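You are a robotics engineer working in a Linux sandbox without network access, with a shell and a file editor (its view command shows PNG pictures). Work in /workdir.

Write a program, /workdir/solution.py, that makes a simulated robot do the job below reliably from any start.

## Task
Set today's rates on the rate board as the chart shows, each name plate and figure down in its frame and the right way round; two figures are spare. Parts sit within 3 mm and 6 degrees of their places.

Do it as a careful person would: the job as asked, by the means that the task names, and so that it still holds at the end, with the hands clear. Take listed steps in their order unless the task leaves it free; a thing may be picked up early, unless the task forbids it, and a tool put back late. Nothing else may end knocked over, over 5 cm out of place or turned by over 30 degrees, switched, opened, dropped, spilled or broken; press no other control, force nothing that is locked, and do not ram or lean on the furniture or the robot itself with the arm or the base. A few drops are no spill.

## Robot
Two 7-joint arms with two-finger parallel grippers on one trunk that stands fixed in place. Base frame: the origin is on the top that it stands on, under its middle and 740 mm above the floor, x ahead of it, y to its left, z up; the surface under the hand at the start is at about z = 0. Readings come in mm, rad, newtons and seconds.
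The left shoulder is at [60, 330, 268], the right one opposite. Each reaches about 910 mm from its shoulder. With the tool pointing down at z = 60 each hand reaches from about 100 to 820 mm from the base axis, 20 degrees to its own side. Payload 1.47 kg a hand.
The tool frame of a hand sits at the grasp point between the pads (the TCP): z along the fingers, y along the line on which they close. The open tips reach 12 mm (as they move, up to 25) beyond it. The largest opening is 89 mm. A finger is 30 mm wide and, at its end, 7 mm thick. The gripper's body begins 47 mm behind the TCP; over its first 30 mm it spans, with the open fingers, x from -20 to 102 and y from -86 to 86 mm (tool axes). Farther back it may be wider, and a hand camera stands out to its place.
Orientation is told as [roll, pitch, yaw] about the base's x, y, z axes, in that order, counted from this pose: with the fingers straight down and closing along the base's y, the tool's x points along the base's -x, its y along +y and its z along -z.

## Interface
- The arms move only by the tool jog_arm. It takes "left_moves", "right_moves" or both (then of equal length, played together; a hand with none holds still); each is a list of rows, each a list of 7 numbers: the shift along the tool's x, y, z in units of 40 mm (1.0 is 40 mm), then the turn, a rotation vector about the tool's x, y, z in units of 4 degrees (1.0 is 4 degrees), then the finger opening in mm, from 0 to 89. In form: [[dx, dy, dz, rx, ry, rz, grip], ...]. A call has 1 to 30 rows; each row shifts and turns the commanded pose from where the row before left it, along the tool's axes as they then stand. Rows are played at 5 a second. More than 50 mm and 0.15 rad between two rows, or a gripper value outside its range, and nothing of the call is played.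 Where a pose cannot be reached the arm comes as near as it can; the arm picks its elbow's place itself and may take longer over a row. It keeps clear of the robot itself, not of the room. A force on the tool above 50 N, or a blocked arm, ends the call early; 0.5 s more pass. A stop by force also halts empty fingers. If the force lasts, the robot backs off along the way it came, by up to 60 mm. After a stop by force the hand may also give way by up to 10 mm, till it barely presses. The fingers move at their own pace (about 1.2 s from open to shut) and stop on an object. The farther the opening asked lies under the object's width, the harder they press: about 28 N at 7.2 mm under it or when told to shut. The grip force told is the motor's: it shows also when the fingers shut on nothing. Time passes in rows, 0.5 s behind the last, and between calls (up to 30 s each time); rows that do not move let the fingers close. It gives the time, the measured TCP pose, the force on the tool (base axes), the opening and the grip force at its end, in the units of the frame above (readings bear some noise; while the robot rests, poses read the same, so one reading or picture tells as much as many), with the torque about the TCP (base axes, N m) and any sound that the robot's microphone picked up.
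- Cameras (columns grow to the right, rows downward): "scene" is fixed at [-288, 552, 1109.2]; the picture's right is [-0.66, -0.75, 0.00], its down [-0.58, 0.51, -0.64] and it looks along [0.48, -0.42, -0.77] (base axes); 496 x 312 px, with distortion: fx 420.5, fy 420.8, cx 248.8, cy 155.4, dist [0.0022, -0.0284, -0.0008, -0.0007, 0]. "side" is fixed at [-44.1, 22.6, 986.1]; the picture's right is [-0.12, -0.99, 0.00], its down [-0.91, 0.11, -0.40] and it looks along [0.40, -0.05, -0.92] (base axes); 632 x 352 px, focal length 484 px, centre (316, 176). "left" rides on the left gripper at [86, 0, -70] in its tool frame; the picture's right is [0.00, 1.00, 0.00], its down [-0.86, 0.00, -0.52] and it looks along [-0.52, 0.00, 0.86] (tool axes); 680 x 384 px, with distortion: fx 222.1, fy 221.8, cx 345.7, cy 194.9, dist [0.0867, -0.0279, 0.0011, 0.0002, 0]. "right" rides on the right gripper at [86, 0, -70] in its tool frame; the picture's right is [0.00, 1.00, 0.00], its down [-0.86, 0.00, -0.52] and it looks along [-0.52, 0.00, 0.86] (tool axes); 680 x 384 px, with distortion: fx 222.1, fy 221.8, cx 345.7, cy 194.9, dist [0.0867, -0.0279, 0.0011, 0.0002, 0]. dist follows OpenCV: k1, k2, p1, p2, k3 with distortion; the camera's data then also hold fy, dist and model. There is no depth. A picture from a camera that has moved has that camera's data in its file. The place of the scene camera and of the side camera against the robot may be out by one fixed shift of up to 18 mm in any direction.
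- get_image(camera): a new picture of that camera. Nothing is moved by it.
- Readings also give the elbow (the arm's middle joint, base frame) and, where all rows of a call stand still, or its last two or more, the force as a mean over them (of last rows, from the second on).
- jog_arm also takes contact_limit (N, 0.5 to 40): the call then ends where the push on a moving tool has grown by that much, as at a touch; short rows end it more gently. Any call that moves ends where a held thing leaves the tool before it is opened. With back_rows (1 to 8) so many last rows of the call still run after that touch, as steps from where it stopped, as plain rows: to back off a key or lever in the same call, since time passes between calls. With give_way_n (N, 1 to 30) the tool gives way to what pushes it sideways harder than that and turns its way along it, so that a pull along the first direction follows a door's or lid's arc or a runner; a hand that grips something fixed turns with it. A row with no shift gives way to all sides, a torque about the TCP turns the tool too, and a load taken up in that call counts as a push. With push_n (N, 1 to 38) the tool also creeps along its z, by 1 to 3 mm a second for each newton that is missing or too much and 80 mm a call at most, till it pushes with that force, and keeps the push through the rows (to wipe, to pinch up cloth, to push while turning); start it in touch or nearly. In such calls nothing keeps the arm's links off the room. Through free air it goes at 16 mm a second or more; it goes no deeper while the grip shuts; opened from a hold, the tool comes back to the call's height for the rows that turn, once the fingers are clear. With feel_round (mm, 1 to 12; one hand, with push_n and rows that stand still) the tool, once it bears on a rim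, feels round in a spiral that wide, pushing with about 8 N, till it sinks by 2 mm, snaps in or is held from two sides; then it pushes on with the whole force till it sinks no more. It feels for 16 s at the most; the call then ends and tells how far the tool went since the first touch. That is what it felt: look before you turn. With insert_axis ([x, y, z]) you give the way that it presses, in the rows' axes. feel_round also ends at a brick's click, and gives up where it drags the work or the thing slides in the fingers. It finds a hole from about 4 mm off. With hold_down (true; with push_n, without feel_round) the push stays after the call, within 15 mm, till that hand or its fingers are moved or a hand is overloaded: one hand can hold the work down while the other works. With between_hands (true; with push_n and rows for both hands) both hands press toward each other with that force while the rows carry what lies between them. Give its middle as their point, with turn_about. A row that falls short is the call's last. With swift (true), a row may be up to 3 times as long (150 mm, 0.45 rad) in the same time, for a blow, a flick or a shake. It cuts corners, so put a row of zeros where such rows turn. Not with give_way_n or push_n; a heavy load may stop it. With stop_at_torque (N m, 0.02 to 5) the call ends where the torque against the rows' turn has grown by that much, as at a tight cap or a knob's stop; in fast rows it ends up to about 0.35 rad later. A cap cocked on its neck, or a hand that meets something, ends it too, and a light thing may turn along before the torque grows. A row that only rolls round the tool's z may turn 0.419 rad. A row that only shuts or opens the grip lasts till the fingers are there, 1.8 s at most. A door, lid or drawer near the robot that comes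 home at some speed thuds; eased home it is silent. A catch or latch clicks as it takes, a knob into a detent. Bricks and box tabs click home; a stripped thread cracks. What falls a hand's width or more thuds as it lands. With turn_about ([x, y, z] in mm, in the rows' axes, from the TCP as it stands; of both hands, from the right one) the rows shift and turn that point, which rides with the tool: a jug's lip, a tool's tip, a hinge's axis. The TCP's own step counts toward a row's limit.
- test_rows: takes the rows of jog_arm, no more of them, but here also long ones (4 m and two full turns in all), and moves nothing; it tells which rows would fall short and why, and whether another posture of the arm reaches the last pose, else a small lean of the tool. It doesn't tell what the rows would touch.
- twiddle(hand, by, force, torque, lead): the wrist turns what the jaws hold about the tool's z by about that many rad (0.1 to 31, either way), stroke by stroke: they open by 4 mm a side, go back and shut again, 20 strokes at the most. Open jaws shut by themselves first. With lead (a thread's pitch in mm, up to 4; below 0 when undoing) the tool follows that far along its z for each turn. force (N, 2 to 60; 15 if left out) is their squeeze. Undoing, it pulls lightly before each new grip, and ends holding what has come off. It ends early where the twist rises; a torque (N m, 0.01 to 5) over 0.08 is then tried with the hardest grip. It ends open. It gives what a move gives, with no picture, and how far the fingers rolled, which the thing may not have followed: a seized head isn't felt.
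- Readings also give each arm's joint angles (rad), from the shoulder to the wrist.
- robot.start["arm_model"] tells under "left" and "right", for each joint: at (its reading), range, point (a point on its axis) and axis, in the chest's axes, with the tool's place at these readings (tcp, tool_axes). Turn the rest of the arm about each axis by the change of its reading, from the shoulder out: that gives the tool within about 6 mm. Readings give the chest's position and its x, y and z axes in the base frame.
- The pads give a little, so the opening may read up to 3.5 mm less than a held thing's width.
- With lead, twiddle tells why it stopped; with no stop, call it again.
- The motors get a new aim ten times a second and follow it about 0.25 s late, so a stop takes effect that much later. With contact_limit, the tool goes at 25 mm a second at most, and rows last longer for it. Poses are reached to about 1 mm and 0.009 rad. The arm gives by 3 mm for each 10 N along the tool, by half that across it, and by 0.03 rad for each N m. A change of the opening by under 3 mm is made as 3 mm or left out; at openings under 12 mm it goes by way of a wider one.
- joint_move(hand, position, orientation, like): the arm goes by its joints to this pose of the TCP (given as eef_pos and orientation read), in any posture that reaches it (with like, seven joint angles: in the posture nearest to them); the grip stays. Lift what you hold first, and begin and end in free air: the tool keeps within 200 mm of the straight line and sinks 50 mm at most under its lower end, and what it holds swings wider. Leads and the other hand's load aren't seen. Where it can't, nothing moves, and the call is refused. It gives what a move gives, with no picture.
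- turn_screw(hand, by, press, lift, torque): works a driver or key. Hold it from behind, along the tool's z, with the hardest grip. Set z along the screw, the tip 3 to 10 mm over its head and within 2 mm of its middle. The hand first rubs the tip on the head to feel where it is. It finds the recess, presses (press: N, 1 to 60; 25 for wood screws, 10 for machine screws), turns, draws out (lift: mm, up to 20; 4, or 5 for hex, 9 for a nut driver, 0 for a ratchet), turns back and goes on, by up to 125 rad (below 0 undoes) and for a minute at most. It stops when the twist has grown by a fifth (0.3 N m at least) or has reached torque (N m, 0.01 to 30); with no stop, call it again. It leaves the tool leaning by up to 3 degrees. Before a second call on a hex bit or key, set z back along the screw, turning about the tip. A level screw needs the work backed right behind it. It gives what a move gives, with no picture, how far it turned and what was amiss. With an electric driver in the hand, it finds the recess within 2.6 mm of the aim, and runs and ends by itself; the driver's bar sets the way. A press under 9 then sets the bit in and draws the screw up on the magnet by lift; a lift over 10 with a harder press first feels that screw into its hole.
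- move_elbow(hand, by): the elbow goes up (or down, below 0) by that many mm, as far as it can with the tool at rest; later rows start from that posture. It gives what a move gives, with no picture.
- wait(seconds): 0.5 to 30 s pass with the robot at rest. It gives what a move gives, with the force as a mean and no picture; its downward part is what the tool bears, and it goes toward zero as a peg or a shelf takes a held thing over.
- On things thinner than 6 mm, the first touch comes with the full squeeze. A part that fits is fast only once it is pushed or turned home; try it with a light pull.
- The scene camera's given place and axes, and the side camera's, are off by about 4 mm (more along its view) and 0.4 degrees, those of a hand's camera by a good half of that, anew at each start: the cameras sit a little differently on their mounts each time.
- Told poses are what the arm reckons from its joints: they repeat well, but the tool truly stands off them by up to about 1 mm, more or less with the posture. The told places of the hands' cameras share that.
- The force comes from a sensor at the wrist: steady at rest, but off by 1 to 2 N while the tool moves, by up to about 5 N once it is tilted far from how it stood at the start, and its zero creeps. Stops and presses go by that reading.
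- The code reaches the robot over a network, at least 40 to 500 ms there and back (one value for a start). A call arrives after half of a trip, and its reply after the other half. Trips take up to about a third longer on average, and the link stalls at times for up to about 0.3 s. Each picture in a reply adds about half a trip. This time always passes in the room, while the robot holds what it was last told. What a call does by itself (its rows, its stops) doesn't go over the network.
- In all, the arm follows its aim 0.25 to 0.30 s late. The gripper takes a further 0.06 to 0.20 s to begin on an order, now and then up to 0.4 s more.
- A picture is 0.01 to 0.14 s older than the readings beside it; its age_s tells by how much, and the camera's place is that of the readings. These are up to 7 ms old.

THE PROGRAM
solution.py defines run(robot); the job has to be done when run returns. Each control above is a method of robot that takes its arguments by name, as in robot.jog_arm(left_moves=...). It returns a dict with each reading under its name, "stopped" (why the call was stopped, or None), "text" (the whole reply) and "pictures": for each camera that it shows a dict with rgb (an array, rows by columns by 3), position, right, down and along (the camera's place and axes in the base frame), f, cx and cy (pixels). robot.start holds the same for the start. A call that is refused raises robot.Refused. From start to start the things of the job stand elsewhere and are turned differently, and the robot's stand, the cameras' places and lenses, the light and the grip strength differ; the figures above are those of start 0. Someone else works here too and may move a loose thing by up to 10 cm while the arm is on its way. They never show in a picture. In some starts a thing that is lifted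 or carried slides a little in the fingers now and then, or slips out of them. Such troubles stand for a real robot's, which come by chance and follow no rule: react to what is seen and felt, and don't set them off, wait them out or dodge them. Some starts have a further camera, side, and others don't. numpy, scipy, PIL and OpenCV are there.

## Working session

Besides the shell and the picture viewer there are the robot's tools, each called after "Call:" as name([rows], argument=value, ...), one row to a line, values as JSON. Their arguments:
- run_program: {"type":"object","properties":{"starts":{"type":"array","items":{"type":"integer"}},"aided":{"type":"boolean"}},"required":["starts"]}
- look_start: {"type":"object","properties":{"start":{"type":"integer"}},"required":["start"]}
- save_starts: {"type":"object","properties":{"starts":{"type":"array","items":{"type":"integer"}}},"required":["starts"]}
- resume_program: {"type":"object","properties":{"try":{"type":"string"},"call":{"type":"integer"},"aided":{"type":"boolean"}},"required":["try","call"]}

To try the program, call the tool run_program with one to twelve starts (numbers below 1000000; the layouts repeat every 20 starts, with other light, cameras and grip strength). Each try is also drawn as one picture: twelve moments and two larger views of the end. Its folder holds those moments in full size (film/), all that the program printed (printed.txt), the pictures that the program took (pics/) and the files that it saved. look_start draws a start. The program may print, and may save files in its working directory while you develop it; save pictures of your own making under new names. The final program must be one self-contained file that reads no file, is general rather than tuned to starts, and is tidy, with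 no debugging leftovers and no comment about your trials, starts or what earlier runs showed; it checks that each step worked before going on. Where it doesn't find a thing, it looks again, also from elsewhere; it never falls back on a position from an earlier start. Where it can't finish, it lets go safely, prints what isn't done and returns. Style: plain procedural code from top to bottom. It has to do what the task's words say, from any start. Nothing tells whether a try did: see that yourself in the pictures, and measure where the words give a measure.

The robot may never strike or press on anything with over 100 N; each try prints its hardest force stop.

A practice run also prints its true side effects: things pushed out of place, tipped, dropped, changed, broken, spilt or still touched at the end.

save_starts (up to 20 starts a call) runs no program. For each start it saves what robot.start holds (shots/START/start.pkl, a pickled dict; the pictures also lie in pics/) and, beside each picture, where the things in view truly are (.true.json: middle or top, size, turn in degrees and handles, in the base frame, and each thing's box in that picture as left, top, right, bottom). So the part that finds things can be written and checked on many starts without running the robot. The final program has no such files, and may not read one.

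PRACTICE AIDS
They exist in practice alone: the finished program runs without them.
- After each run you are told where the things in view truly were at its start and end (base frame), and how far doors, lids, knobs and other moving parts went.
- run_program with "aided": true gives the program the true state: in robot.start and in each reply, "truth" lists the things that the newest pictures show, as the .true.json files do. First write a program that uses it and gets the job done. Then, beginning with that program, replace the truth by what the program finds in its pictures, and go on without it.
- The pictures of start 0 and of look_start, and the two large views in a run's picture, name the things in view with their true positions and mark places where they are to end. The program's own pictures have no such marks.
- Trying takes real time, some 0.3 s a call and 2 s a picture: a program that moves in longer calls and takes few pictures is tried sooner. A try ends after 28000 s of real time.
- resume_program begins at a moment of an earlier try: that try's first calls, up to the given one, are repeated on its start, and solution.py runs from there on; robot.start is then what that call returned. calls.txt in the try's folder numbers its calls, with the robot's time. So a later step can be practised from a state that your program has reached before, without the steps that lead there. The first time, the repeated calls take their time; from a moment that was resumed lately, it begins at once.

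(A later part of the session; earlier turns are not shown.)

View /workdir/dev/m.png

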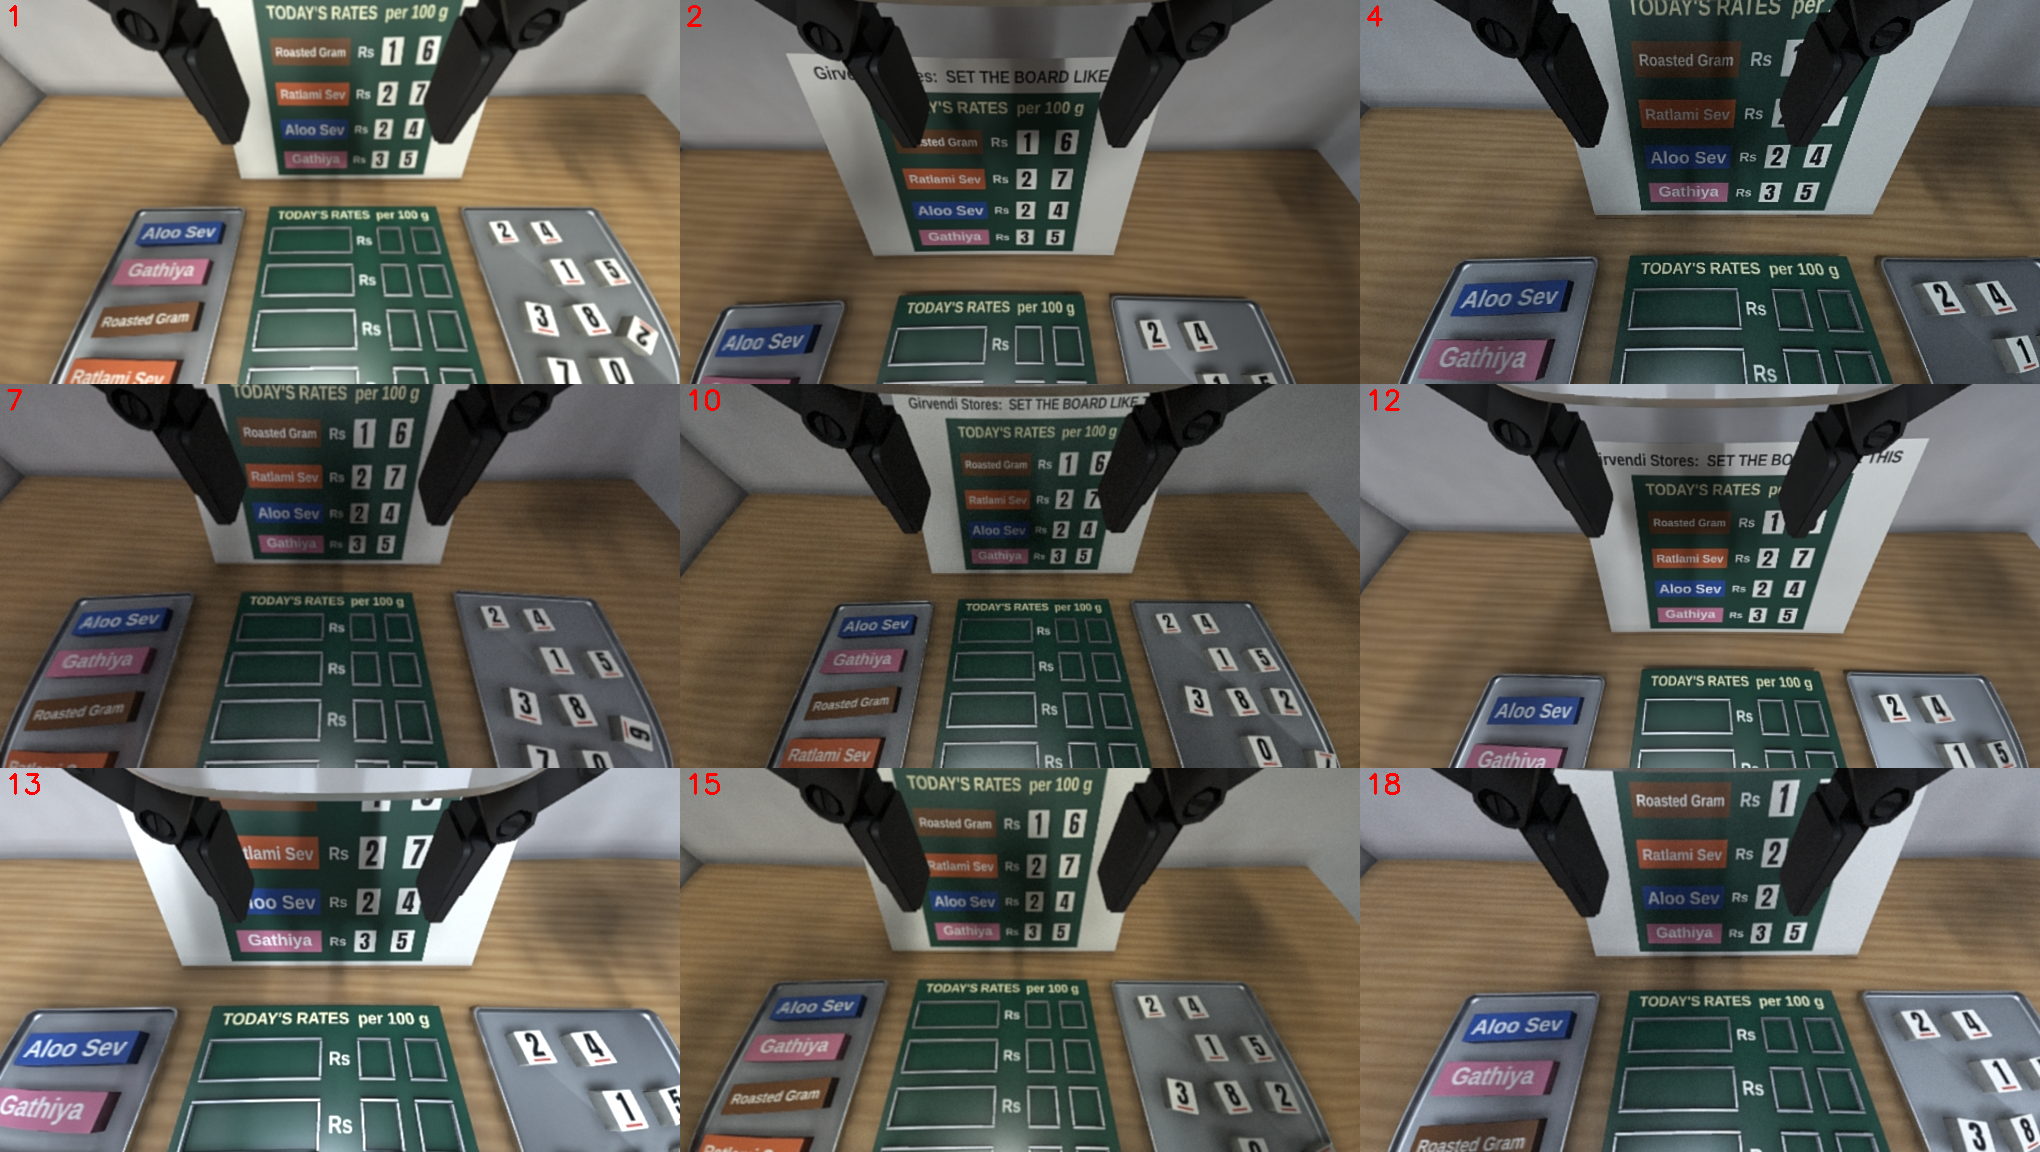

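```bash
cd /workdir; cat > dev/xlib.py <<'E'
import numpy as np, pickle, cv2
from scipy.spatial.transform import Rotation as Rot
DOWN=np.diag([-1.,1.,-1.])
LOG=[]
S={}
def note(tag,r,**k):
    LOG.append((tag,r,k)); 
    if 'left_eef_pos' in r: S['r']=r
    return r
def save(): pickle.dump(LOG,open('log.pkl','wb'))
def pose(h):
    r=S['r']; return np.array(r[h+'_eef_pos'],float), Rot.from_euler('xyz',r[h+'_orientation']).as_matrix()@DOWN
def ori(yaw,tilt=0):
    return Rot.from_euler('z',yaw,degrees=True).as_matrix()@DOWN@Rot.from_euler('y',tilt,degrees=True).as_matrix()
def rows_to(p0,R0,p1,R1,g,step=35,ang=0.13):
    rv=Rot.from_matrix(R0.T@R1).as_rotvec(); d=np.array(p1,float)-p0
    n=max(1,int(np.ceil(max(np.linalg.norm(d)/step,np.linalg.norm(rv)/ang))))
    rows=[];R=R0
    for i in range(n):
        rows.append([*map(float,R.T@d/n/40),*map(float,np.degrees(rv/n)/4),g]); R=R@Rot.from_rotvec(rv/n).as_matrix()
    return rows
def go(robot,h,p,R,g,step=35,**k):
    p0,R0=pose(h)
    rows=rows_to(p0,R0,p0 if p is None else p,R0 if R is None else R,g,step)
    for i in range(0,len(rows),30):
        r=note('jog',robot.jog_arm(**{h+'_moves':rows[i:i+30]},**k))
        if r['stopped']: break
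    print(h,'go',p,'->',r[h+'_eef_pos'],np.round(np.degrees(r[h+'_orientation']),1),r[h+'_joint angles'],r[h+'_finger_gap'],r[h+'_contact_force'],r['clock'],r['stopped'],list(r.get('pictures',{})))
    return r
def shot(robot,h,tag=''):
    r=robot.get_image(camera=h)
    return note('img',r,cam=h,name=tag,state={k:v for k,v in S['r'].items() if k!='pictures'})
E
cat > dev/x1.py <<'E'
def run(robot):
    note('start',robot.start)
    try:
        print([k for k in robot.start], [a for a in dir(robot) if not a.startswith('_')])
        r=go(robot,'left',[400,30,300],ori(0,-25),89); print(r['text'], list(r))
        r=shot(robot,'left','chart'); print(r['text'], list(r))
        go(robot,'left',[480,30,290],ori(0,-35),89); shot(robot,'left','chart')
        go(robot,'left',[333,30,200],ori(0,0),89); shot(robot,'left','board')
        go(robot,'left',[333,30,120],ori(0,0),89); shot(robot,'left','board')
        go(robot,'left',[333,30,120],ori(90,0),89); shot(robot,'left','board')
        go(robot,'left',[333,30,120],ori(180,0),89); shot(robot,'left','board')
        go(robot,'left',[250,30,120],ori(180,25),89); shot(robot,'left','board')
        go(robot,'left',[300,-30,70],ori(180,0),89); shot(robot,'left','board')
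        go(robot,'left',[300,300,150],ori(180,0),89); shot(robot,'left','plates')
        go(robot,'right',[330,-300,200],ori(-90,0),89); shot(robot,'right','tiles')
        go(robot,'right',[300,-265,150],ori(180,0),89); shot(robot,'right','tiles')
        p0,R0=pose('right')
        for p,yaw,t in [([173,-312,30],188,0),([173,-312,30],188,-25),([173,-312,30],98,0),([120,-192,30],188,0),([120,-192,30],270,0),([196,-327,30],180,0),([220,-327,30],180,0),([246,-327,30],180,0)]:
            r=robot.test_rows(right_moves=rows_to(p0,R0,p,ori(yaw,t),45,step=15)); print(p,yaw,t,r['text'],[k for k in r])
        for g in (89,60,45,34,30,0):
            go(robot,'right',[490,-300,40],ori(180),g); robot.wait(seconds=1.2)
            shot(robot,'right','g%d'%g)
            go(robot,'right',[490,-300,5],ori(180),g,step=2,contact_limit=4)
            r=note('w',robot.wait(seconds=0.5)); print(r['right_eef_pos'],r['right_contact_force'])
            go(robot,'right',[490,-300,40],ori(180),g)
    finally: save()
E
cat dev/xlib.py dev/x1.py > solution.py; python3 -c "
import sys; sys.path.insert(0,'dev')
from xlib import *
print(ori(0,-25)[:,2], ori(180,25)[:,2])"
```

```text
[ 0.42261826  0.         -0.90630779] [ 4.22618262e-01 -5.17558102e-17 -9.06307787e-01]
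```

Call:
run_program(starts=[0], aided=true)

```text
start 0: the program ran to its end; ended at 131 s after 90 calls; force stops 0; side effects: none; picture: runs/002_start0/film.png
truly, at the start (base frame, mm): rate board middle [333.0, 30.0, 11.0], turned -90.0 degrees; roasted gram plate middle [304.0, 302.0, 13.0], turned -88.0 degrees; ratlami sev plate middle [246.0, 309.0, 13.0], turned -92.0 degrees; aloo sev plate middle [420.0, 303.0, 13.0], turned -89.0 degrees; gathiya plate middle [362.0, 307.0, 13.0], turned -91.0 degrees; figure one tile middle [362.0, -265.0, 13.0], turned -88.0 degrees; figure six tile middle [246.0, -327.0, 13.0], turned -83.0 degrees; figure two tile middle [420.0, -203.0, 13.0], turned -85.0 degrees; figure seven tile middle [173.0, -312.0, 9.0], turned -172.0 degrees; figure two tile middle [304.0, -327.0, 13.0], turned -94.0 degrees; figure four tile middle [420.0, -265.0, 13.0], turned -83.0 degrees; figure three tile middle [304.0, -203.0, 13.0], turned -99.0 degrees; figure five tile middle [362.0, -327.0, 13.0], turned -84.0 degrees; rate chart middle [628.0, 30.0, 132.0], turned -90.0 degrees; figure eight tile middle [304.0, -265.0, 13.0], turned -85.0 degrees; figure tray middle [333.0, -265.0, 7.0], turned -90.0 degrees
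truly, at the end (base frame, mm): rate board middle [333.0, 30.0, 11.0], turned -90.0 degrees; roasted gram plate middle [304.0, 302.0, 13.0], turned -88.0 degrees; ratlami sev plate middle [246.0, 309.0, 13.0], turned -92.0 degrees; aloo sev plate middle [420.0, 303.0, 13.0], turned -89.0 degrees; gathiya plate middle [362.0, 307.0, 13.0], turned -91.0 degrees; figure one tile middle [362.0, -265.0, 13.0], turned -88.0 degrees; figure six tile middle [246.0, -327.0, 13.0], turned -83.0 degrees; figure two tile middle [420.0, -203.0, 13.0], turned -85.0 degrees; figure seven tile middle [173.0, -312.0, 9.0], turned -172.0 degrees; figure two tile middle [304.0, -327.0, 13.0], turned -94.0 degrees; figure four tile middle [420.0, -265.0, 13.0], turned -83.0 degrees; figure three tile middle [304.0, -203.0, 13.0], turned -99.0 degrees; figure five tile middle [362.0, -327.0, 13.0], turned -84.0 degrees; name plate tray middle [333.0, 305.0, 7.0], turned -90.0 degrees; figure eight tile middle [304.0, -265.0, 13.0], turned -85.0 degrees; figure tray middle [333.0, -265.0, 7.0], turned -90.0 degrees
 [ -0.6   2.2 -73.5] [-2.061, -2.012, 0.649, 2.423, 1.103, 2.529, 3.061] 60.0 [0.1, 0.0, 0.0] 44.5 None []
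right go [490, -300, 5] -> [339.1, -324.8, 225.2] [ -1.4   3.4 -76.2] [-2.107, -2.011, 0.641, 2.405, 1.087, 2.562, 3.063] 60.0 [0.0, 0.2, 0.0] 53.1 None []
[339.1, -324.8, 225.1] [0.1, 0.3, 0.0]
right go [490, -300, 40] -> [339.9, -325.4, 225.0] [ -1.4   3.4 -76.7] [-2.126, -2.021, 0.632, 2.402, 1.091, 2.576, 3.063] 60.0 [0.0, 0.2, 0.0] 55.4 None []
right go [490, -300, 40] -> [339.1, -326.1, 224.9] [ -1.4   3.5 -76.7] [-2.126, -2.019, 0.632, 2.403, 1.087, 2.574, 3.06] 44.8 [0.0, 0.2, -0.1] 57.0 None []
right go [490, -300, 5] -> [337.8, -329.4, 227.0] [ -1.9   5.  -79.5] [-2.176, -2.014, 0.621, 2.386, 1.072, 2.609, 3.054] 44.8 [0.0, 0.2, 0.0] 65.5 None []
[337.8, -329.4, 226.9] [0.1, 0.3, 0.0]
right go [490, -300, 40] -> [337.8, -329.4, 226.9] [ -1.9   5.  -80. ] [-2.178, -2.016, 0.621, 2.386, 1.073, 2.611, 3.061] 44.8 [0.1, 0.3, 0.0] 67.9 None []
right go [490, -300, 40] -> [338.6, -329.8, 226.5] [ -1.9   5.  -80.5] [-2.182, -2.016, 0.621, 2.386, 1.075, 2.613, 3.07] 34.0 [0.0, 0.1, 0.0] 69.4 None []
right go [490, -300, 5] -> [337.0, -331.8, 227.8] [ -2.9   6.2 -83.1] [-2.225, -2.016, 0.613, 2.367, 1.056, 2.646, 3.065] 34.0 [-0.1, 0.2, -0.1] 78.0 None []
[336.9, -331.8, 227.8] [-0.2, 0.2, 0.0]
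right go [490, -300, 40] -> [336.9, -331.8, 227.8] [ -2.9   6.1 -83.6] [-2.227, -2.016, 0.611, 2.367, 1.056, 2.648, 3.074] 34.0 [0.0, 0.4, 0.0] 80.4 None []
right go [490, -300, 40] -> [337.0, -333.0, 228.1] [ -2.9   6.1 -83.6] [-2.241, -2.021, 0.604, 2.365, 1.054, 2.656, 3.061] 30.0 [0.0, 0.3, 0.0] 81.9 None []
right go [490, -300, 5] -> [334.9, -333.7, 230.1] [ -3.5   7.6 -86.2] [-2.271, -2.011, 0.602, 2.351, 1.033, 2.681, 3.063] 30.0 [0.1, 0.3, 0.0] 90.5 None []
[334.9, -333.7, 230.0] [0.1, 0.4, -0.1]
right go [490, -300, 40] -> [335.8, -334.5, 229.9] [ -3.6   7.4 -86.6] [-2.286, -2.018, 0.593, 2.347, 1.035, 2.691, 3.061] 30.0 [0.1, 0.2, -0.1] 92.9 None []
right go [490, -300, 40] -> [335.8, -334.5, 229.9] [ -3.6   7.6 -87.2] [-2.288, -2.019, 0.592, 2.349, 1.035, 2.693, 3.068] 0.0 [0.1, 0.2, 0.0] 94.4 None []
right go [490, -300, 5] -> [335.8, -335.8, 230.8] [ -3.7   7.7 -87.4] [-2.293, -2.012, 0.595, 2.344, 1.031, 2.691, 3.068] 0.0 [0.0, 0.4, -0.1] 128.7 None []
[335.8, -335.8, 230.8] [0.1, 0.5, -0.1]
right go [490, -300, 40] -> [335.8, -335.8, 230.8] [ -3.7   7.7 -87.4] [-2.293, -2.012, 0.595, 2.344, 1.031, 2.691, 3.068] 0.0 [0.1, 0.4, 0.0] 131.0 None []
```

```bash
cd /workdir; ls runs runs/002_start0 runs/002_start0/pics; head -70 runs/002_start0/printed.txt | cut -c1-900
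```

```text
runs:
002_start0

runs/002_start0:
calls.txt
film
film.png
log.pkl
pics
printed.txt
solution.py

runs/002_start0/pics:
000_left.json
000_left.png
000_right.json
000_right.png
000_scene.json
000_scene.png
000_side.json
000_side.png
002_left.json
002_left.png
004_left.json
004_left.png
007_left.json
007_left.png
009_left.json
009_left.png
012_left.json
012_left.png
014_left.json
014_left.png
017_left.json
017_left.png
019_left.json
019_left.png
022_left.json
022_left.png
024_right.json
024_right.png
027_right.json
027_right.png
039_right.json
039_right.png
051_right.json
051_right.png
063_right.json
063_right.png
075_right.json
075_right.png
087_right.json
087_right.png
099_right.json
099_right.png
['stopped', 'text', 'clock', 'left_eef_pos', 'left_orientation', 'left_contact_force', 'left_torque', 'left_finger_gap', 'left_grip_force', 'left_joint angles', 'left_elbow', 'right_eef_pos', 'right_orientation', 'right_contact_force', 'right_torque', 'right_finger_gap', 'right_grip_force', 'right_joint angles', 'right_elbow', 'chest position', 'chest axes', 'truth', 'pictures', 'arm_model'] ['Refused', 'start']
left go [400, 30, 300] -> [400.3, 30.5, 299.9] [  0.  -25.    0.1] [0.522, -0.321, 0.298, 2.264, -0.283, 0.902, -2.175] 88.8 [0.1, 0.3, -0.2] 1.6 None []
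clock: 1.6
left_eef_pos: [400.3, 30.5, 299.9]
left_orientation: [0.0, -0.437, 0.002]
left_contact_force: [0.1, 0.3, -0.2]
left_torque: [-0.03, 0.0, -0.03]
left_finger_gap: 88.8
left_grip_force: 0.1
left_joint angles: [0.522, -0.321, 0.298, 2.264, -0.283, 0.902, -2.175]
left_elbow: [12.9, 339.1, 562.0]
right_eef_pos: [384.0, -365.7, 297.7]
right_orientation: [0.002, 0.0, -0.004]
right_contact_force: [0.0, -0.1, -0.1]
right_torque: [0.02, 0.0, 0.0]
right_finger_gap: 88.8
right_grip_force: 0.0
right_joint angles: [-0.967, -0.691, 0.634, 2.307, 0.393, 1.435, 2.637]
right_elbow: [-2.0, -184.9, 521.1]
left joints allow a turn about the tool's z of: [0.873, -6.109]
chest position: [-0.1, -0.0, 268.1]
chest axes: [[1.0, 0.0001, 0.0], [-0.0001, 1.0, 0.0], [0.0, 0.0, 1.0]] ['stopped', 'text', 'clock', 'left_eef_pos', 'left_orientation', 'left_contact_force', 'left_torque', 'left_finger_gap', 'left_grip_force', 'left_joint angles', 'left_elbow', 'right_eef_pos', 'right_orientation', 'right_contact_force', 'right_torque', 'right_finger_gap', 'right_grip_force', 'right_joint angles', 'right_elbow', "left joints allow a turn about the tool's z of", 'chest position', 'chest axes', 'truth', 'pictures']
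taken ['stopped', 'text', 'taken', 'truth', 'pictures']
left go [480, 30, 290] -> [479.4, 28.8, 290.3] [ -0.1 -35.   -0.2] [0.417, -0.178, 0.305, 2.231, -0.553, 0.681, -2.049] 88.8 [-0.1, -0.1, 0.6] 3.5 None []
left go [333, 30, 200] -> [333.2, 29.9, 199.6] [0.  0.  0.1] [0.576, -0.185, 0.246, 2.318, 0.054, 1.004, -2.351] 88.8 [-0.1, 0.2, 0.1] 5.8 None []
left go [333, 30, 120] -> [333.7, 30.6, 121.0] [0.  0.1 0.1] [0.572, -0.051, 0.257, 2.431, 0.021, 0.759, -2.325] 88.8 [-0.1, 0.0, 0.1] 7.7 None []
left go [333, 30, 120] -> [332.3, 29.6, 119.3] [ 0.  0. 90.] [0.524, -0.049, 0.311, 2.435, 0.023, 0.754, -0.754] 88.8 [0.1, 0.0, 0.2] 11.6 None []
left go [333, 30, 120] -> [333.6, 30.1, 120.4] [1.000e-01 0.000e+00 1.797e+02] [0.471, -0.052, 0.36, 2.433, 0.028, 0.756, 0.806] 88.8 [-0.1, 0.0, 0.1] 15.5 None []
left go [250, 30, 120] -> [249.5, 30.3, 119.7] [ -0.3  25.2 180. ] [0.494, -0.38, 0.709, 2.77, -0.332, 0.525, 1.464] 88.8 [-0.3, -0.2, 0.3] 17.7 None []
left go [300, -30, 70] -> [300.6, -30.9, 69.4] [1.000e-01 0.000e+00 1.798e+02] [0.4, 0.178, 0.576, 2.372, -0.162, 0.625, 1.098] 88.8 [-0.1, -0.1, 0.2] 20.0 None []
left go [300, 300, 150] -> [297.7, 300.8, 150.8] [ 1.000e-01 -1.000e-01 -1.798e+02] [0.087, -0.775, 0.035, 2.906, 0.031, 1.012, 0.098] 88.8 [-0.1, -0.2, 0.1] 23.4 None []
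right go [330, -300, 200] -> [341.2, -316.2, 222.5] [  0.    0.1 -69.5] [-1.99, -2.019, 0.66, 2.447, 1.117, 2.482, 3.058] 88.8 [0.1, -0.2, -0.1] 27.0 None []
right go [300, -265, 150] -> [341.3, -316.1, 223.8] [  0.1   0.1 -70. ] [-1.991, -2.018, 0.656, 2.445, 1.115, 2.482, 3.065] 88.8 [0.1, 0.1, 0.1] 28.5 None []
[173, -312, 30] 188 0 right hand would fall short: row 1, 2, 3, 4, 5, 6, 7, 8, 9, 10, 11, 12, 13, 14, 15, 16, 17, 18 (row 1: joint 2, 7 at its end (1 is at the shoulder); short by 14.0 mm and 0.087 rad; no clear posture reaches the last pose from here; it does with the tool turned by [-0.035, 0.262, 0.0] rad about the base axes) ['stopped', 'text', 'right hand would fall short', 'truth', 'pictures']
[173, -312, 30] 188 -25 right hand would fall short: row 1, 2, 3, 4, 5, 6, 7, 8, 9, 10, 11, 12, 13, 14, 15, 16, 17, 18 (row 1: joint 2, 7 at its end (1 is at the shoulder); short by 14.0 mm and 0.105 rad; another posture of the arm reaches the last pose) ['stopped', 'text', 'right hand would fall short', 'truth', 'pictures']
[173, -312, 30] 98 0 right hand would fall short: row 6, 7, 8, 9, 10, 11, 12, 13, 14, 15, 16, 17, 18, 19, 20, 21, 22, 23 (row 6: the arm would meet the robot's body; short by 4.0 mm and 0.052 rad; no clear posture reaches the last pose from here) ['stopped', 'text', 'right hand would fall short', 'truth', 'pictures']
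[120, -192, 30] 188 0 right hand would fall short: row 1, 2, 3, 4, 5, 6, 7, 8, 9, 10, 11, 12, 13, 14, 15, 16, 17, 18, 19, 20, 21, 22 (row 1: joint 2, 7 at its end (1 is at the shoulder); short by 13.0 mm and 0.07 rad; another posture of the arm reaches the last pose) ['stopped', 'text', 'right hand would fall short', 'truth', 'pictures']
[120, -192, 30] 270 0 right hand would fall short: row 1, 2, 3, 4, 5, 6, 7, 8, 9, 10, 11, 12, 13, 14, 15, 16, 17, 18, 19, 20, 21, 22 (row 1: joint 2, 7 at its end (1 is at the shoulder); short by 12.0 mm and 0.017 rad; another posture of the arm reaches the last pose) ['stopped', 'text', 'right hand would fall short', 'truth', 'pictures']
[196, -327, 30] 180 0 right hand would fall short: row 1, 2, 3, 4, 5, 6, 7, 8, 9, 10, 11, 12, 13, 14, 15, 16, 17 (row 1: joint 2, 7 at its end (1 is at the shoulder); short by 14.0 mm and 0.105 rad; another posture of the arm reaches the last pose) ['stopped', 'text', 'right hand would fall short', 'truth', 'pictures']
[220, -327, 30] 180 0 right hand would fall short: row 1, 2, 3, 4, 5, 6, 7, 8, 9, 10, 11, 12, 13, 14, 15, 16 (row 1: joint 2, 7 at its end (1 is at the shoulder); short by 14.0 mm and 0.122 rad; another posture of the arm reaches the last pose) ['stopped', 'text', 'right hand would fall short', 'truth', 'pictures']
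[246, -327, 30] 180 0 right hand would fall short: row 1, 2, 3, 4, 5, 6, 7, 8, 9, 10, 11, 12, 13, 14, 15 (row 1: joint 2, 7 at its end (1 is at the shoulder); short by 14.0 mm and 0.122 rad; another posture of the arm reaches the last pose) ['stopped', 'text', 'right hand would fall short', 'truth', 'pictures']
right go [490, -300, 40] -> [341.4, -317.2, 223.8] [ -0.2   0.5 -70.5] [-1.997, -2.011, 0.661, 2.44, 1.112, 2.484, 3.067] 88.8 [-0.2, 0.1, -0.1] 32.4 None []
right go [490, -300, 5] -> [340.4, -320.6, 223.7] [ -0.7   1.5 -73. ] [-2.056, -2.025, 0.642, 2.424, 1.105, 2.527, 3.061] 88.8 [-0.1, 0.2, 0.1] 41.0 None []
[340.4, -320.6, 223.7] [0.1, 0.0, 0.1]
right go [490, -300, 40] -> [340.6, -321.7, 224.1] [ -0.6   2.2 -73.5] [-2.061, -2.012, 0.649, 2.423, 1.103, 2.529, 3.061] 88.8 [0.1, 0.0, 0.0] 43.5 None []
right go [490, -300, 40] -> [340.6, -321.8, 224.0] [ -0.6   2.2 -73.5] [-2.061, -2.012, 0.649, 2.423, 1.103, 2.529, 3.061] 60.0 [0.1, 0.0, 0.0] 44.5 None []
right go [490, -300, 5] -> [339.1, -324.8, 225.2] [ -1.4   3.4 -76.2] [-2.107, -2.011, 0.641, 2.405, 1.087, 2.562, 3.063] 60.0 [0.0, 0.2, 0.0] 53.1 None []
[339.1, -324.8, 225.1] [0.1, 0.3, 0.0]
right go [490, -300, 40] -> [339.9, -325.4, 225.0] [ -1.4   3.4 -76.7] [-2.126, -2.021, 0.632, 2.402, 1.091, 2.576, 3.063] 60.0 [0.0, 0.2, 0.0] 55.4 None []
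right go [490, -300, 40] -> [339.1, -326.1, 224.9] [ -1.4   3.5 -76.7] [-2.126, -2.019, 0.632, 2.403, 1.087, 2.574, 3.06] 44.8 [0.0, 0.2, -0.1] 57.0 None []
right go [490, -300, 5] -> [337.8, -329.4, 227.0] [ -1.9   5.  -79.5] [-2.176, -2.014, 0.621, 2.386, 1.072, 2.609, 3.054] 44.8 [0.0, 0.2, 0.0] 65.5 None []
[337.8, -329.4, 226.9] [0.1, 0.3, 0.0]
right go [490, -300, 40] -> [337.8, -329.4, 226.9] [ -1.9   5.  -80. ] [-2.178, -2.016, 0.621, 2.386, 1.073, 2.611, 3.061] 44.8 [0.1, 0.3, 0.0] 67.9 None []
right go [490, -300, 40] -> [338.6, -329.8, 226.5] [ -1.9   5.  -80.5] [-2.182, -2.016, 0.621, 2.386, 1.075, 2.613, 3.07] 34.0 [0.0, 0.1, 0.0] 69.4 None []
right go [490, -300, 5] -> [337.0, -331.8, 227.8] [ -2.9   6.2 -83.1] [-2.225, -2.016, 0.613, 2.367, 1.056, 2.646, 3.065] 34.0 [-0.1, 0.2, -0.1] 78.0 None []
[336.9, -331.8, 227.8] [-0.2, 0.2, 0.0]
right go [490, -300, 40] -> [336.9, -331.8, 227.8] [ -2.9   6.1 -83.6] [-2.227, -2.016, 0.611, 2.367, 1.056, 2.648, 3.074] 34.0 [0.0, 0.4, 0.0] 80.4 None []
right go [490, -300, 40] -> [337.0, -333.0, 228.1] [ -2.9   6.1 -83.6] [-2.241, -2.021, 0.604, 2.365, 1.054, 2.656, 3.061] 30.0 [0.0, 0.3, 0.0] 81.9 None []
right go [490, -300, 5] -> [334.9, -333.7, 230.1] [ -3.5   7.6 -86.2] [-2.271, -2.011, 0.602, 2.351, 1.033, 2.681, 3.063] 30.0 [0.1, 0.3, 0.0] 90.5 None []
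[334.9, -333.7, 230.0] [0.1, 0.4, -0.1]
right go [490, -300, 40] -> [335.8, -334.5, 229.9] [ -3.6   7.4 -86.6] [-2.286, -2.018, 0.593, 2.347, 1.035, 2.691, 3.061] 30.0 [0.1, 0.2, -0.1] 92.9 None []
right go [490, -300, 40] -> [335.8, -334.5, 229.9] [ -3.6   7.6 -87.2] [-2.288, -2.019, 0.592, 2.349, 1.035, 2.693, 3.068] 0.0 [0.1, 0.2, 0.0] 94.4 None []
right go [490, -300, 5] -> [335.8, -335.8, 230.8] [ -3.7   7.7 -87.4] [-2.293, -2.012, 0.595, 2.344, 1.031, 2.691, 3.068] 0.0 [0.0, 0.4, -0.1] 128.7 None []
[335.8, -335.8, 230.8] [0.1, 0.5, -0.1]
right go [490, -300, 40] -> [335.8, -335.8, 230.8] [ -3.7   7.7 -87.4] [-2.293, -2.012, 0.595, 2.344, 1.031, 2.691, 3.068] 0.0 [0.1, 0.4, 0.0] 131.0 None []
```

```bash
cd /workdir; cat > dev/mo.py <<'E'
import sys,cv2,numpy as np
def mont(ims,cols,out='dev/m.png'):
    h=max(i.shape[0] for i in ims); w=max(i.shape[1] for i in ims)
    ims=[np.pad(i if i.ndim==3 else np.dstack([i]*3),((0,h-i.shape[0]),(0,w-i.shape[1]),(0,0))) for i in ims]
    while len(ims)%cols: ims.append(ims[0]*0)
    cv2.imwrite(out,np.vstack([np.hstack(ims[i:i+cols]) for i in range(0,len(ims),cols)]))
if __name__=='__main__':
    ims=[]
    for f in sys.argv[2:]:
        im=cv2.imread(f); cv2.putText(im,f.split('/')[-1][:-4],(5,im.shape[0]-8),0,0.6,(0,0,255),2); ims.append(im)
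    mont(ims,int(sys.argv[1]))
E
cd runs/002_start0/pics; cd -; python3 dev/mo.py 2 runs/002_start0/pics/{002,004,014,017,019,022}_left.png
```

```text
/workdir
```

View /workdir/dev/m.png

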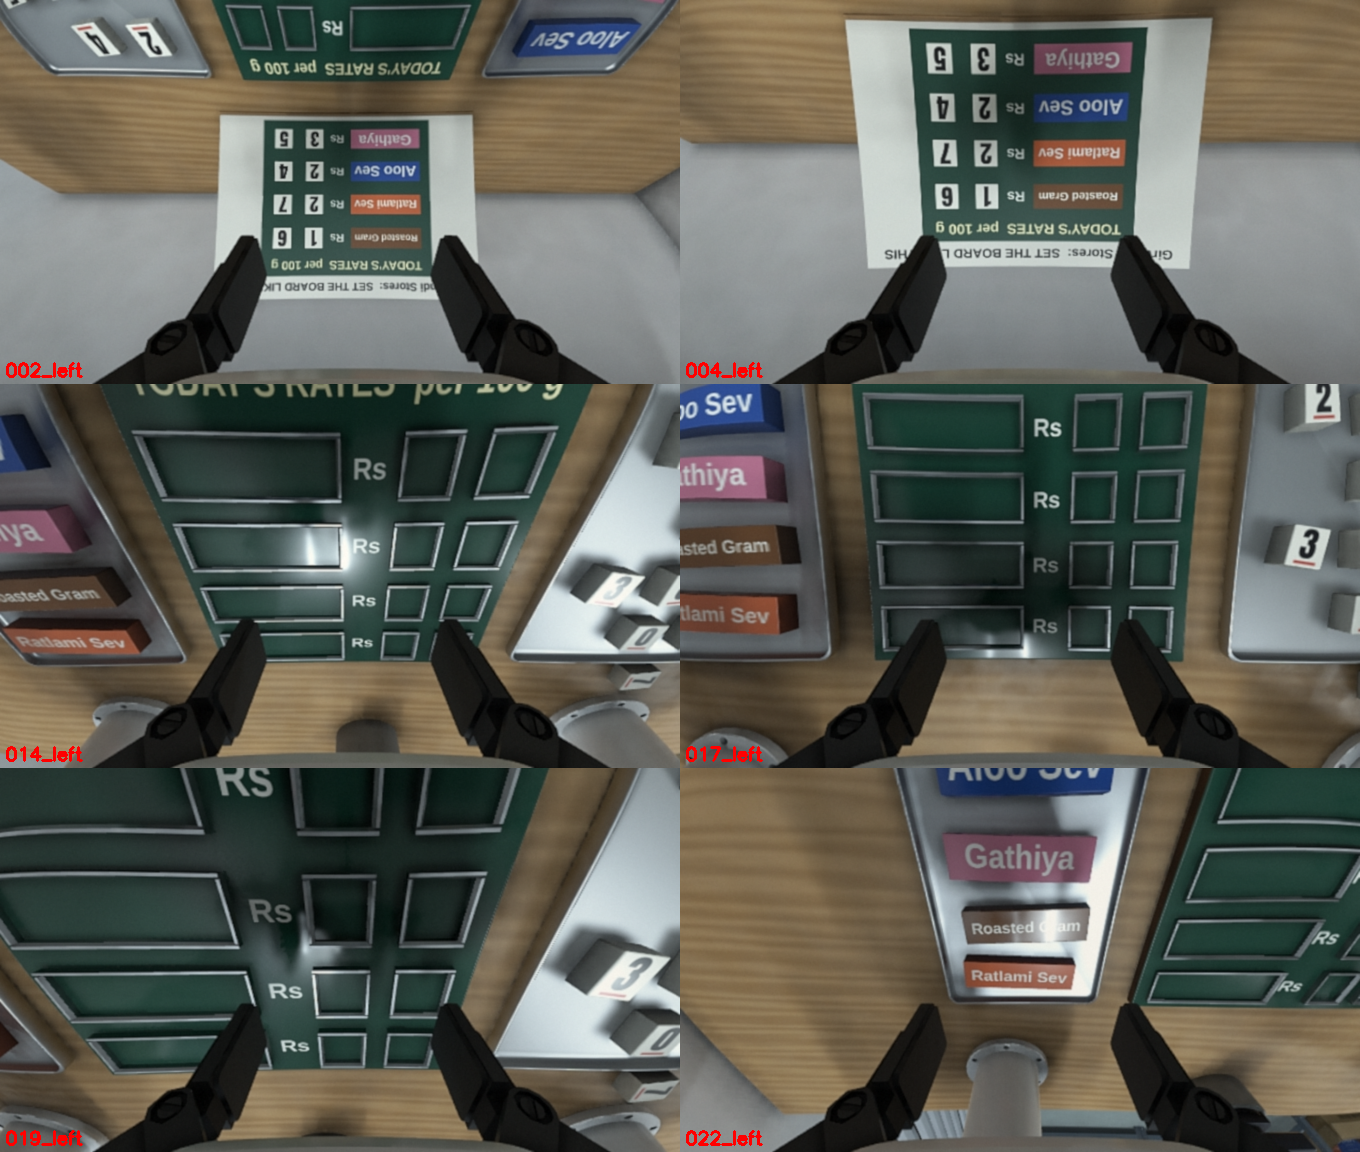

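```bash
cd /workdir; cat >> dev/xlib.py <<'E'
def project(pic,P):
    P=np.asarray(P,float); d=P-pic['position']
    z=np.maximum(d@pic['along'],1e-3); x=d@pic['right']/z; y=d@pic['down']/z
    k1,k2,p1,p2,k3=pic.get('dist',np.zeros(5)); r2=x*x+y*y; q=np.minimum(r2,3.3)
    g=1+q*(k1+q*(k2+q*k3))
    return np.stack([pic['f']*(x*g+2*p1*x*y+p2*(q+2*x*x))+pic['cx'],pic.get('fy',pic['f'])*(y*g+p1*(q+2*y*y)+2*p2*x*y)+pic['cy']],-1)
def rect(pic,o,u,v,w,h,s):
    a=(np.arange(int(w*s))-(int(w*s)-1)/2)/s; b=(np.arange(int(h*s))-(int(h*s)-1)/2)/s
    P=np.array(o,float)+a[None,:,None]*np.array(u,float)+b[:,None,None]*np.array(v,float)
    return cv2.remap(pic['rgb'],project(pic,P).astype(np.float32),None,cv2.INTER_CUBIC)
def fk(m,q):
    R=np.eye(3); t=np.array([0,0,268.]); pts=[];ax=[]
    for p,a,d in zip(np.array(m['point']),np.array(m['axis']),np.array(q)-m['at']):
        pts.append(R@p+t); ax.append(R@a)
        Q=cv2.Rodrigues(a/np.linalg.norm(a)*d)[0]
        t=t+R@(p-Q@p); R=R@Q
    return R@np.array(m['tcp'])+t, R@np.array(m['tool_axes']).T, np.array(pts), np.array(ax)
def ik(m,p,R,q):
    q=np.array(q,float); lo,hi=np.array(m['range']).T
    for i in range(100):
        p0,R0,pts,ax=fk(m,q)
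        e=np.r_[(np.array(p)-p0)/300,Rot.from_matrix(R@R0.T).as_rotvec()]
        if np.abs(e).max()<1e-3: return q
        J=np.vstack([np.cross(ax,p0-pts).T/300,ax.T])
        dq=J.T@np.linalg.solve(J@J.T+1e-3*np.eye(6),e)
        q=np.clip(q+dq*min(1,0.3/np.abs(dq).max()),lo+.03,hi-.03)
    return None
def wrap(a): return (a+np.pi)%(2*np.pi)-np.pi
def nominal(m,p,R):
    sh=np.array(m['point'][0]); b=np.arctan2(p[1]-sh[1],p[0]-sh[0]); s=np.sign(m['axis'][0][2])
    q=np.array([s*b,-0.4,0,2.6,0,0.9,0.])
    p0,R0,pts,ax=fk(m,q)
    q[6]=np.clip(wrap(np.arctan2(R[1,1],R[0,1])-np.arctan2(R0[1,1],R0[0,1]))*np.sign(ax[6][2]),-3,3)
    return ik(m,p,R,q)
def jm(robot,h,p,R,like=None):
    m=robot.start['arm_model'][h]
    if like is None: like=nominal(m,p,R)
    try:
        r=note('jm',robot.joint_move(hand=h,position=[float(x) for x in p],orientation=[float(x) for x in Rot.from_matrix(R@DOWN).as_euler('xyz')],**({} if like is None else dict(like=[float(x) for x in like]))))
    except robot.Refused as e:
        print('refused',p,like,e); return None
    print(h,'jm',p,'->',r[h+'_eef_pos'],np.round(np.degrees(r[h+'_orientation']),1).tolist(),None if like is None else np.round(like,2).tolist(),r[h+'_joint angles'],r['clock'],r['stopped'])
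    return r
E
cat > dev/t1.py <<'E'
import sys; sys.path.insert(0,'dev')
from xlib import *; from mo import mont
np.set_printoptions(precision=2,suppress=True,linewidth=150)
L=pickle.load(open('runs/002_start0/log.pkl','rb'))
M=L[0][1]['arm_model']
print(L[0][1]['truth'][:2] if isinstance(L[0][1]['truth'],list) else str(L[0][1]['truth'])[:600])
for tag,r,k in L[:30]:
    if tag=='jog': print([fk(M[h],r[h+'_joint angles'])[0]-r[h+'_eef_pos'] for h in M])
for h in M:
    print(h,fk(M[h],[0,-0.4,0,2.6,0,0.9,0])[:2])
print(nominal(M['right'],[300,-265,150],ori(180)),nominal(M['right'],[173,-312,30],ori(188,-25)))
I=[r['pictures'][k['cam']] for tag,r,k in L if tag=='img']
mont([rect(I[i],[333,30,22],[0,-1,0],[-1,0,0],310,290,3)[:,:,::-1] for i in (2,3,4,6)],2)
E
python3 dev/t1.py
```

```text
[{'name': 'rate board', 'centre': [333.0, 30.0, 11.0], 'size': [290.0, 270.0, 22.0], 'yaw': -90.0, 'tilt': 0, 'foot_top_z': [0.0, 22.0]}, {'name': 'roasted gram plate', 'centre': [304.0, 302.0, 13.0], 'size': [120.0, 34.0, 18.0], 'yaw': -88.0, 'tilt': 0, 'foot_top_z': [4.0, 22.0]}]
[array([ 0.22, -0.04, -0.37]), array([-0.23, -0.09,  0.2 ])]
[array([ 0.07,  0.78, -0.02]), array([0.25, 0.03, 0.1 ])]
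[array([-0.24, -0.05,  0.29]), array([0.25, 0.03, 0.2 ])]
[array([ 0.51, -0.44,  0.64]), array([ 0.2 , -0.23,  0.36])]
[array([-0.34, -0.4 ,  0.17]), array([ 0.2 , -0.23,  0.36])]
[array([ 0.08, -0.31,  0.47]), array([ 0.2 , -0.23,  0.36])]
[array([ 0.13, -0.16,  0.09]), array([-0.13,  0.01,  0.2 ])]
[array([ 0.09,  0.45, -0.16]), array([ 0.2 , -0.23,  0.36])]
[array([ 0.12,  0.09, -0.04]), array([ 0.2 , -0.33,  0.36])]
[array([-0.07,  0.16, -0.31]), array([ 0.04,  0.  , -0.12])]
[array([ 0.03,  0.16, -0.31]), array([-0.  ,  0.17, -0.26])]
[array([ 0.03,  0.16, -0.31]), array([-0.03,  0.17, -0.32])]
[array([ 0.03,  0.16, -0.31]), array([-0.11, -0.05, -0.3 ])]
[array([ 0.03,  0.16, -0.31]), array([0.68, 0.2 , 0.22])]
[array([ 0.03,  0.16, -0.31]), array([ 0.26, -0.26, -0.07])]
[array([ 0.03,  0.16, -0.31]), array([-0.05,  0.03, -0.01])]
[array([ 0.03,  0.16, -0.31]), array([ 0.37, -0.05,  0.04])]
left (array([403.08, 330.  , 176.02]), array([[ 1.  , -0.  ,  0.04],
       [-0.  , -1.  ,  0.  ],
       [ 0.04, -0.  , -1.  ]]))
right (array([ 403.02, -329.91,  176.01]), array([[ 1.  , -0.  ,  0.04],
       [-0.  , -1.  , -0.  ],
       [ 0.04,  0.  , -1.  ]]))
[ 0.26 -0.73 -0.    2.89 -0.    0.98  0.26] [ 0.16 -0.43 -0.01  3.1   0.    0.91  0.01]
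```

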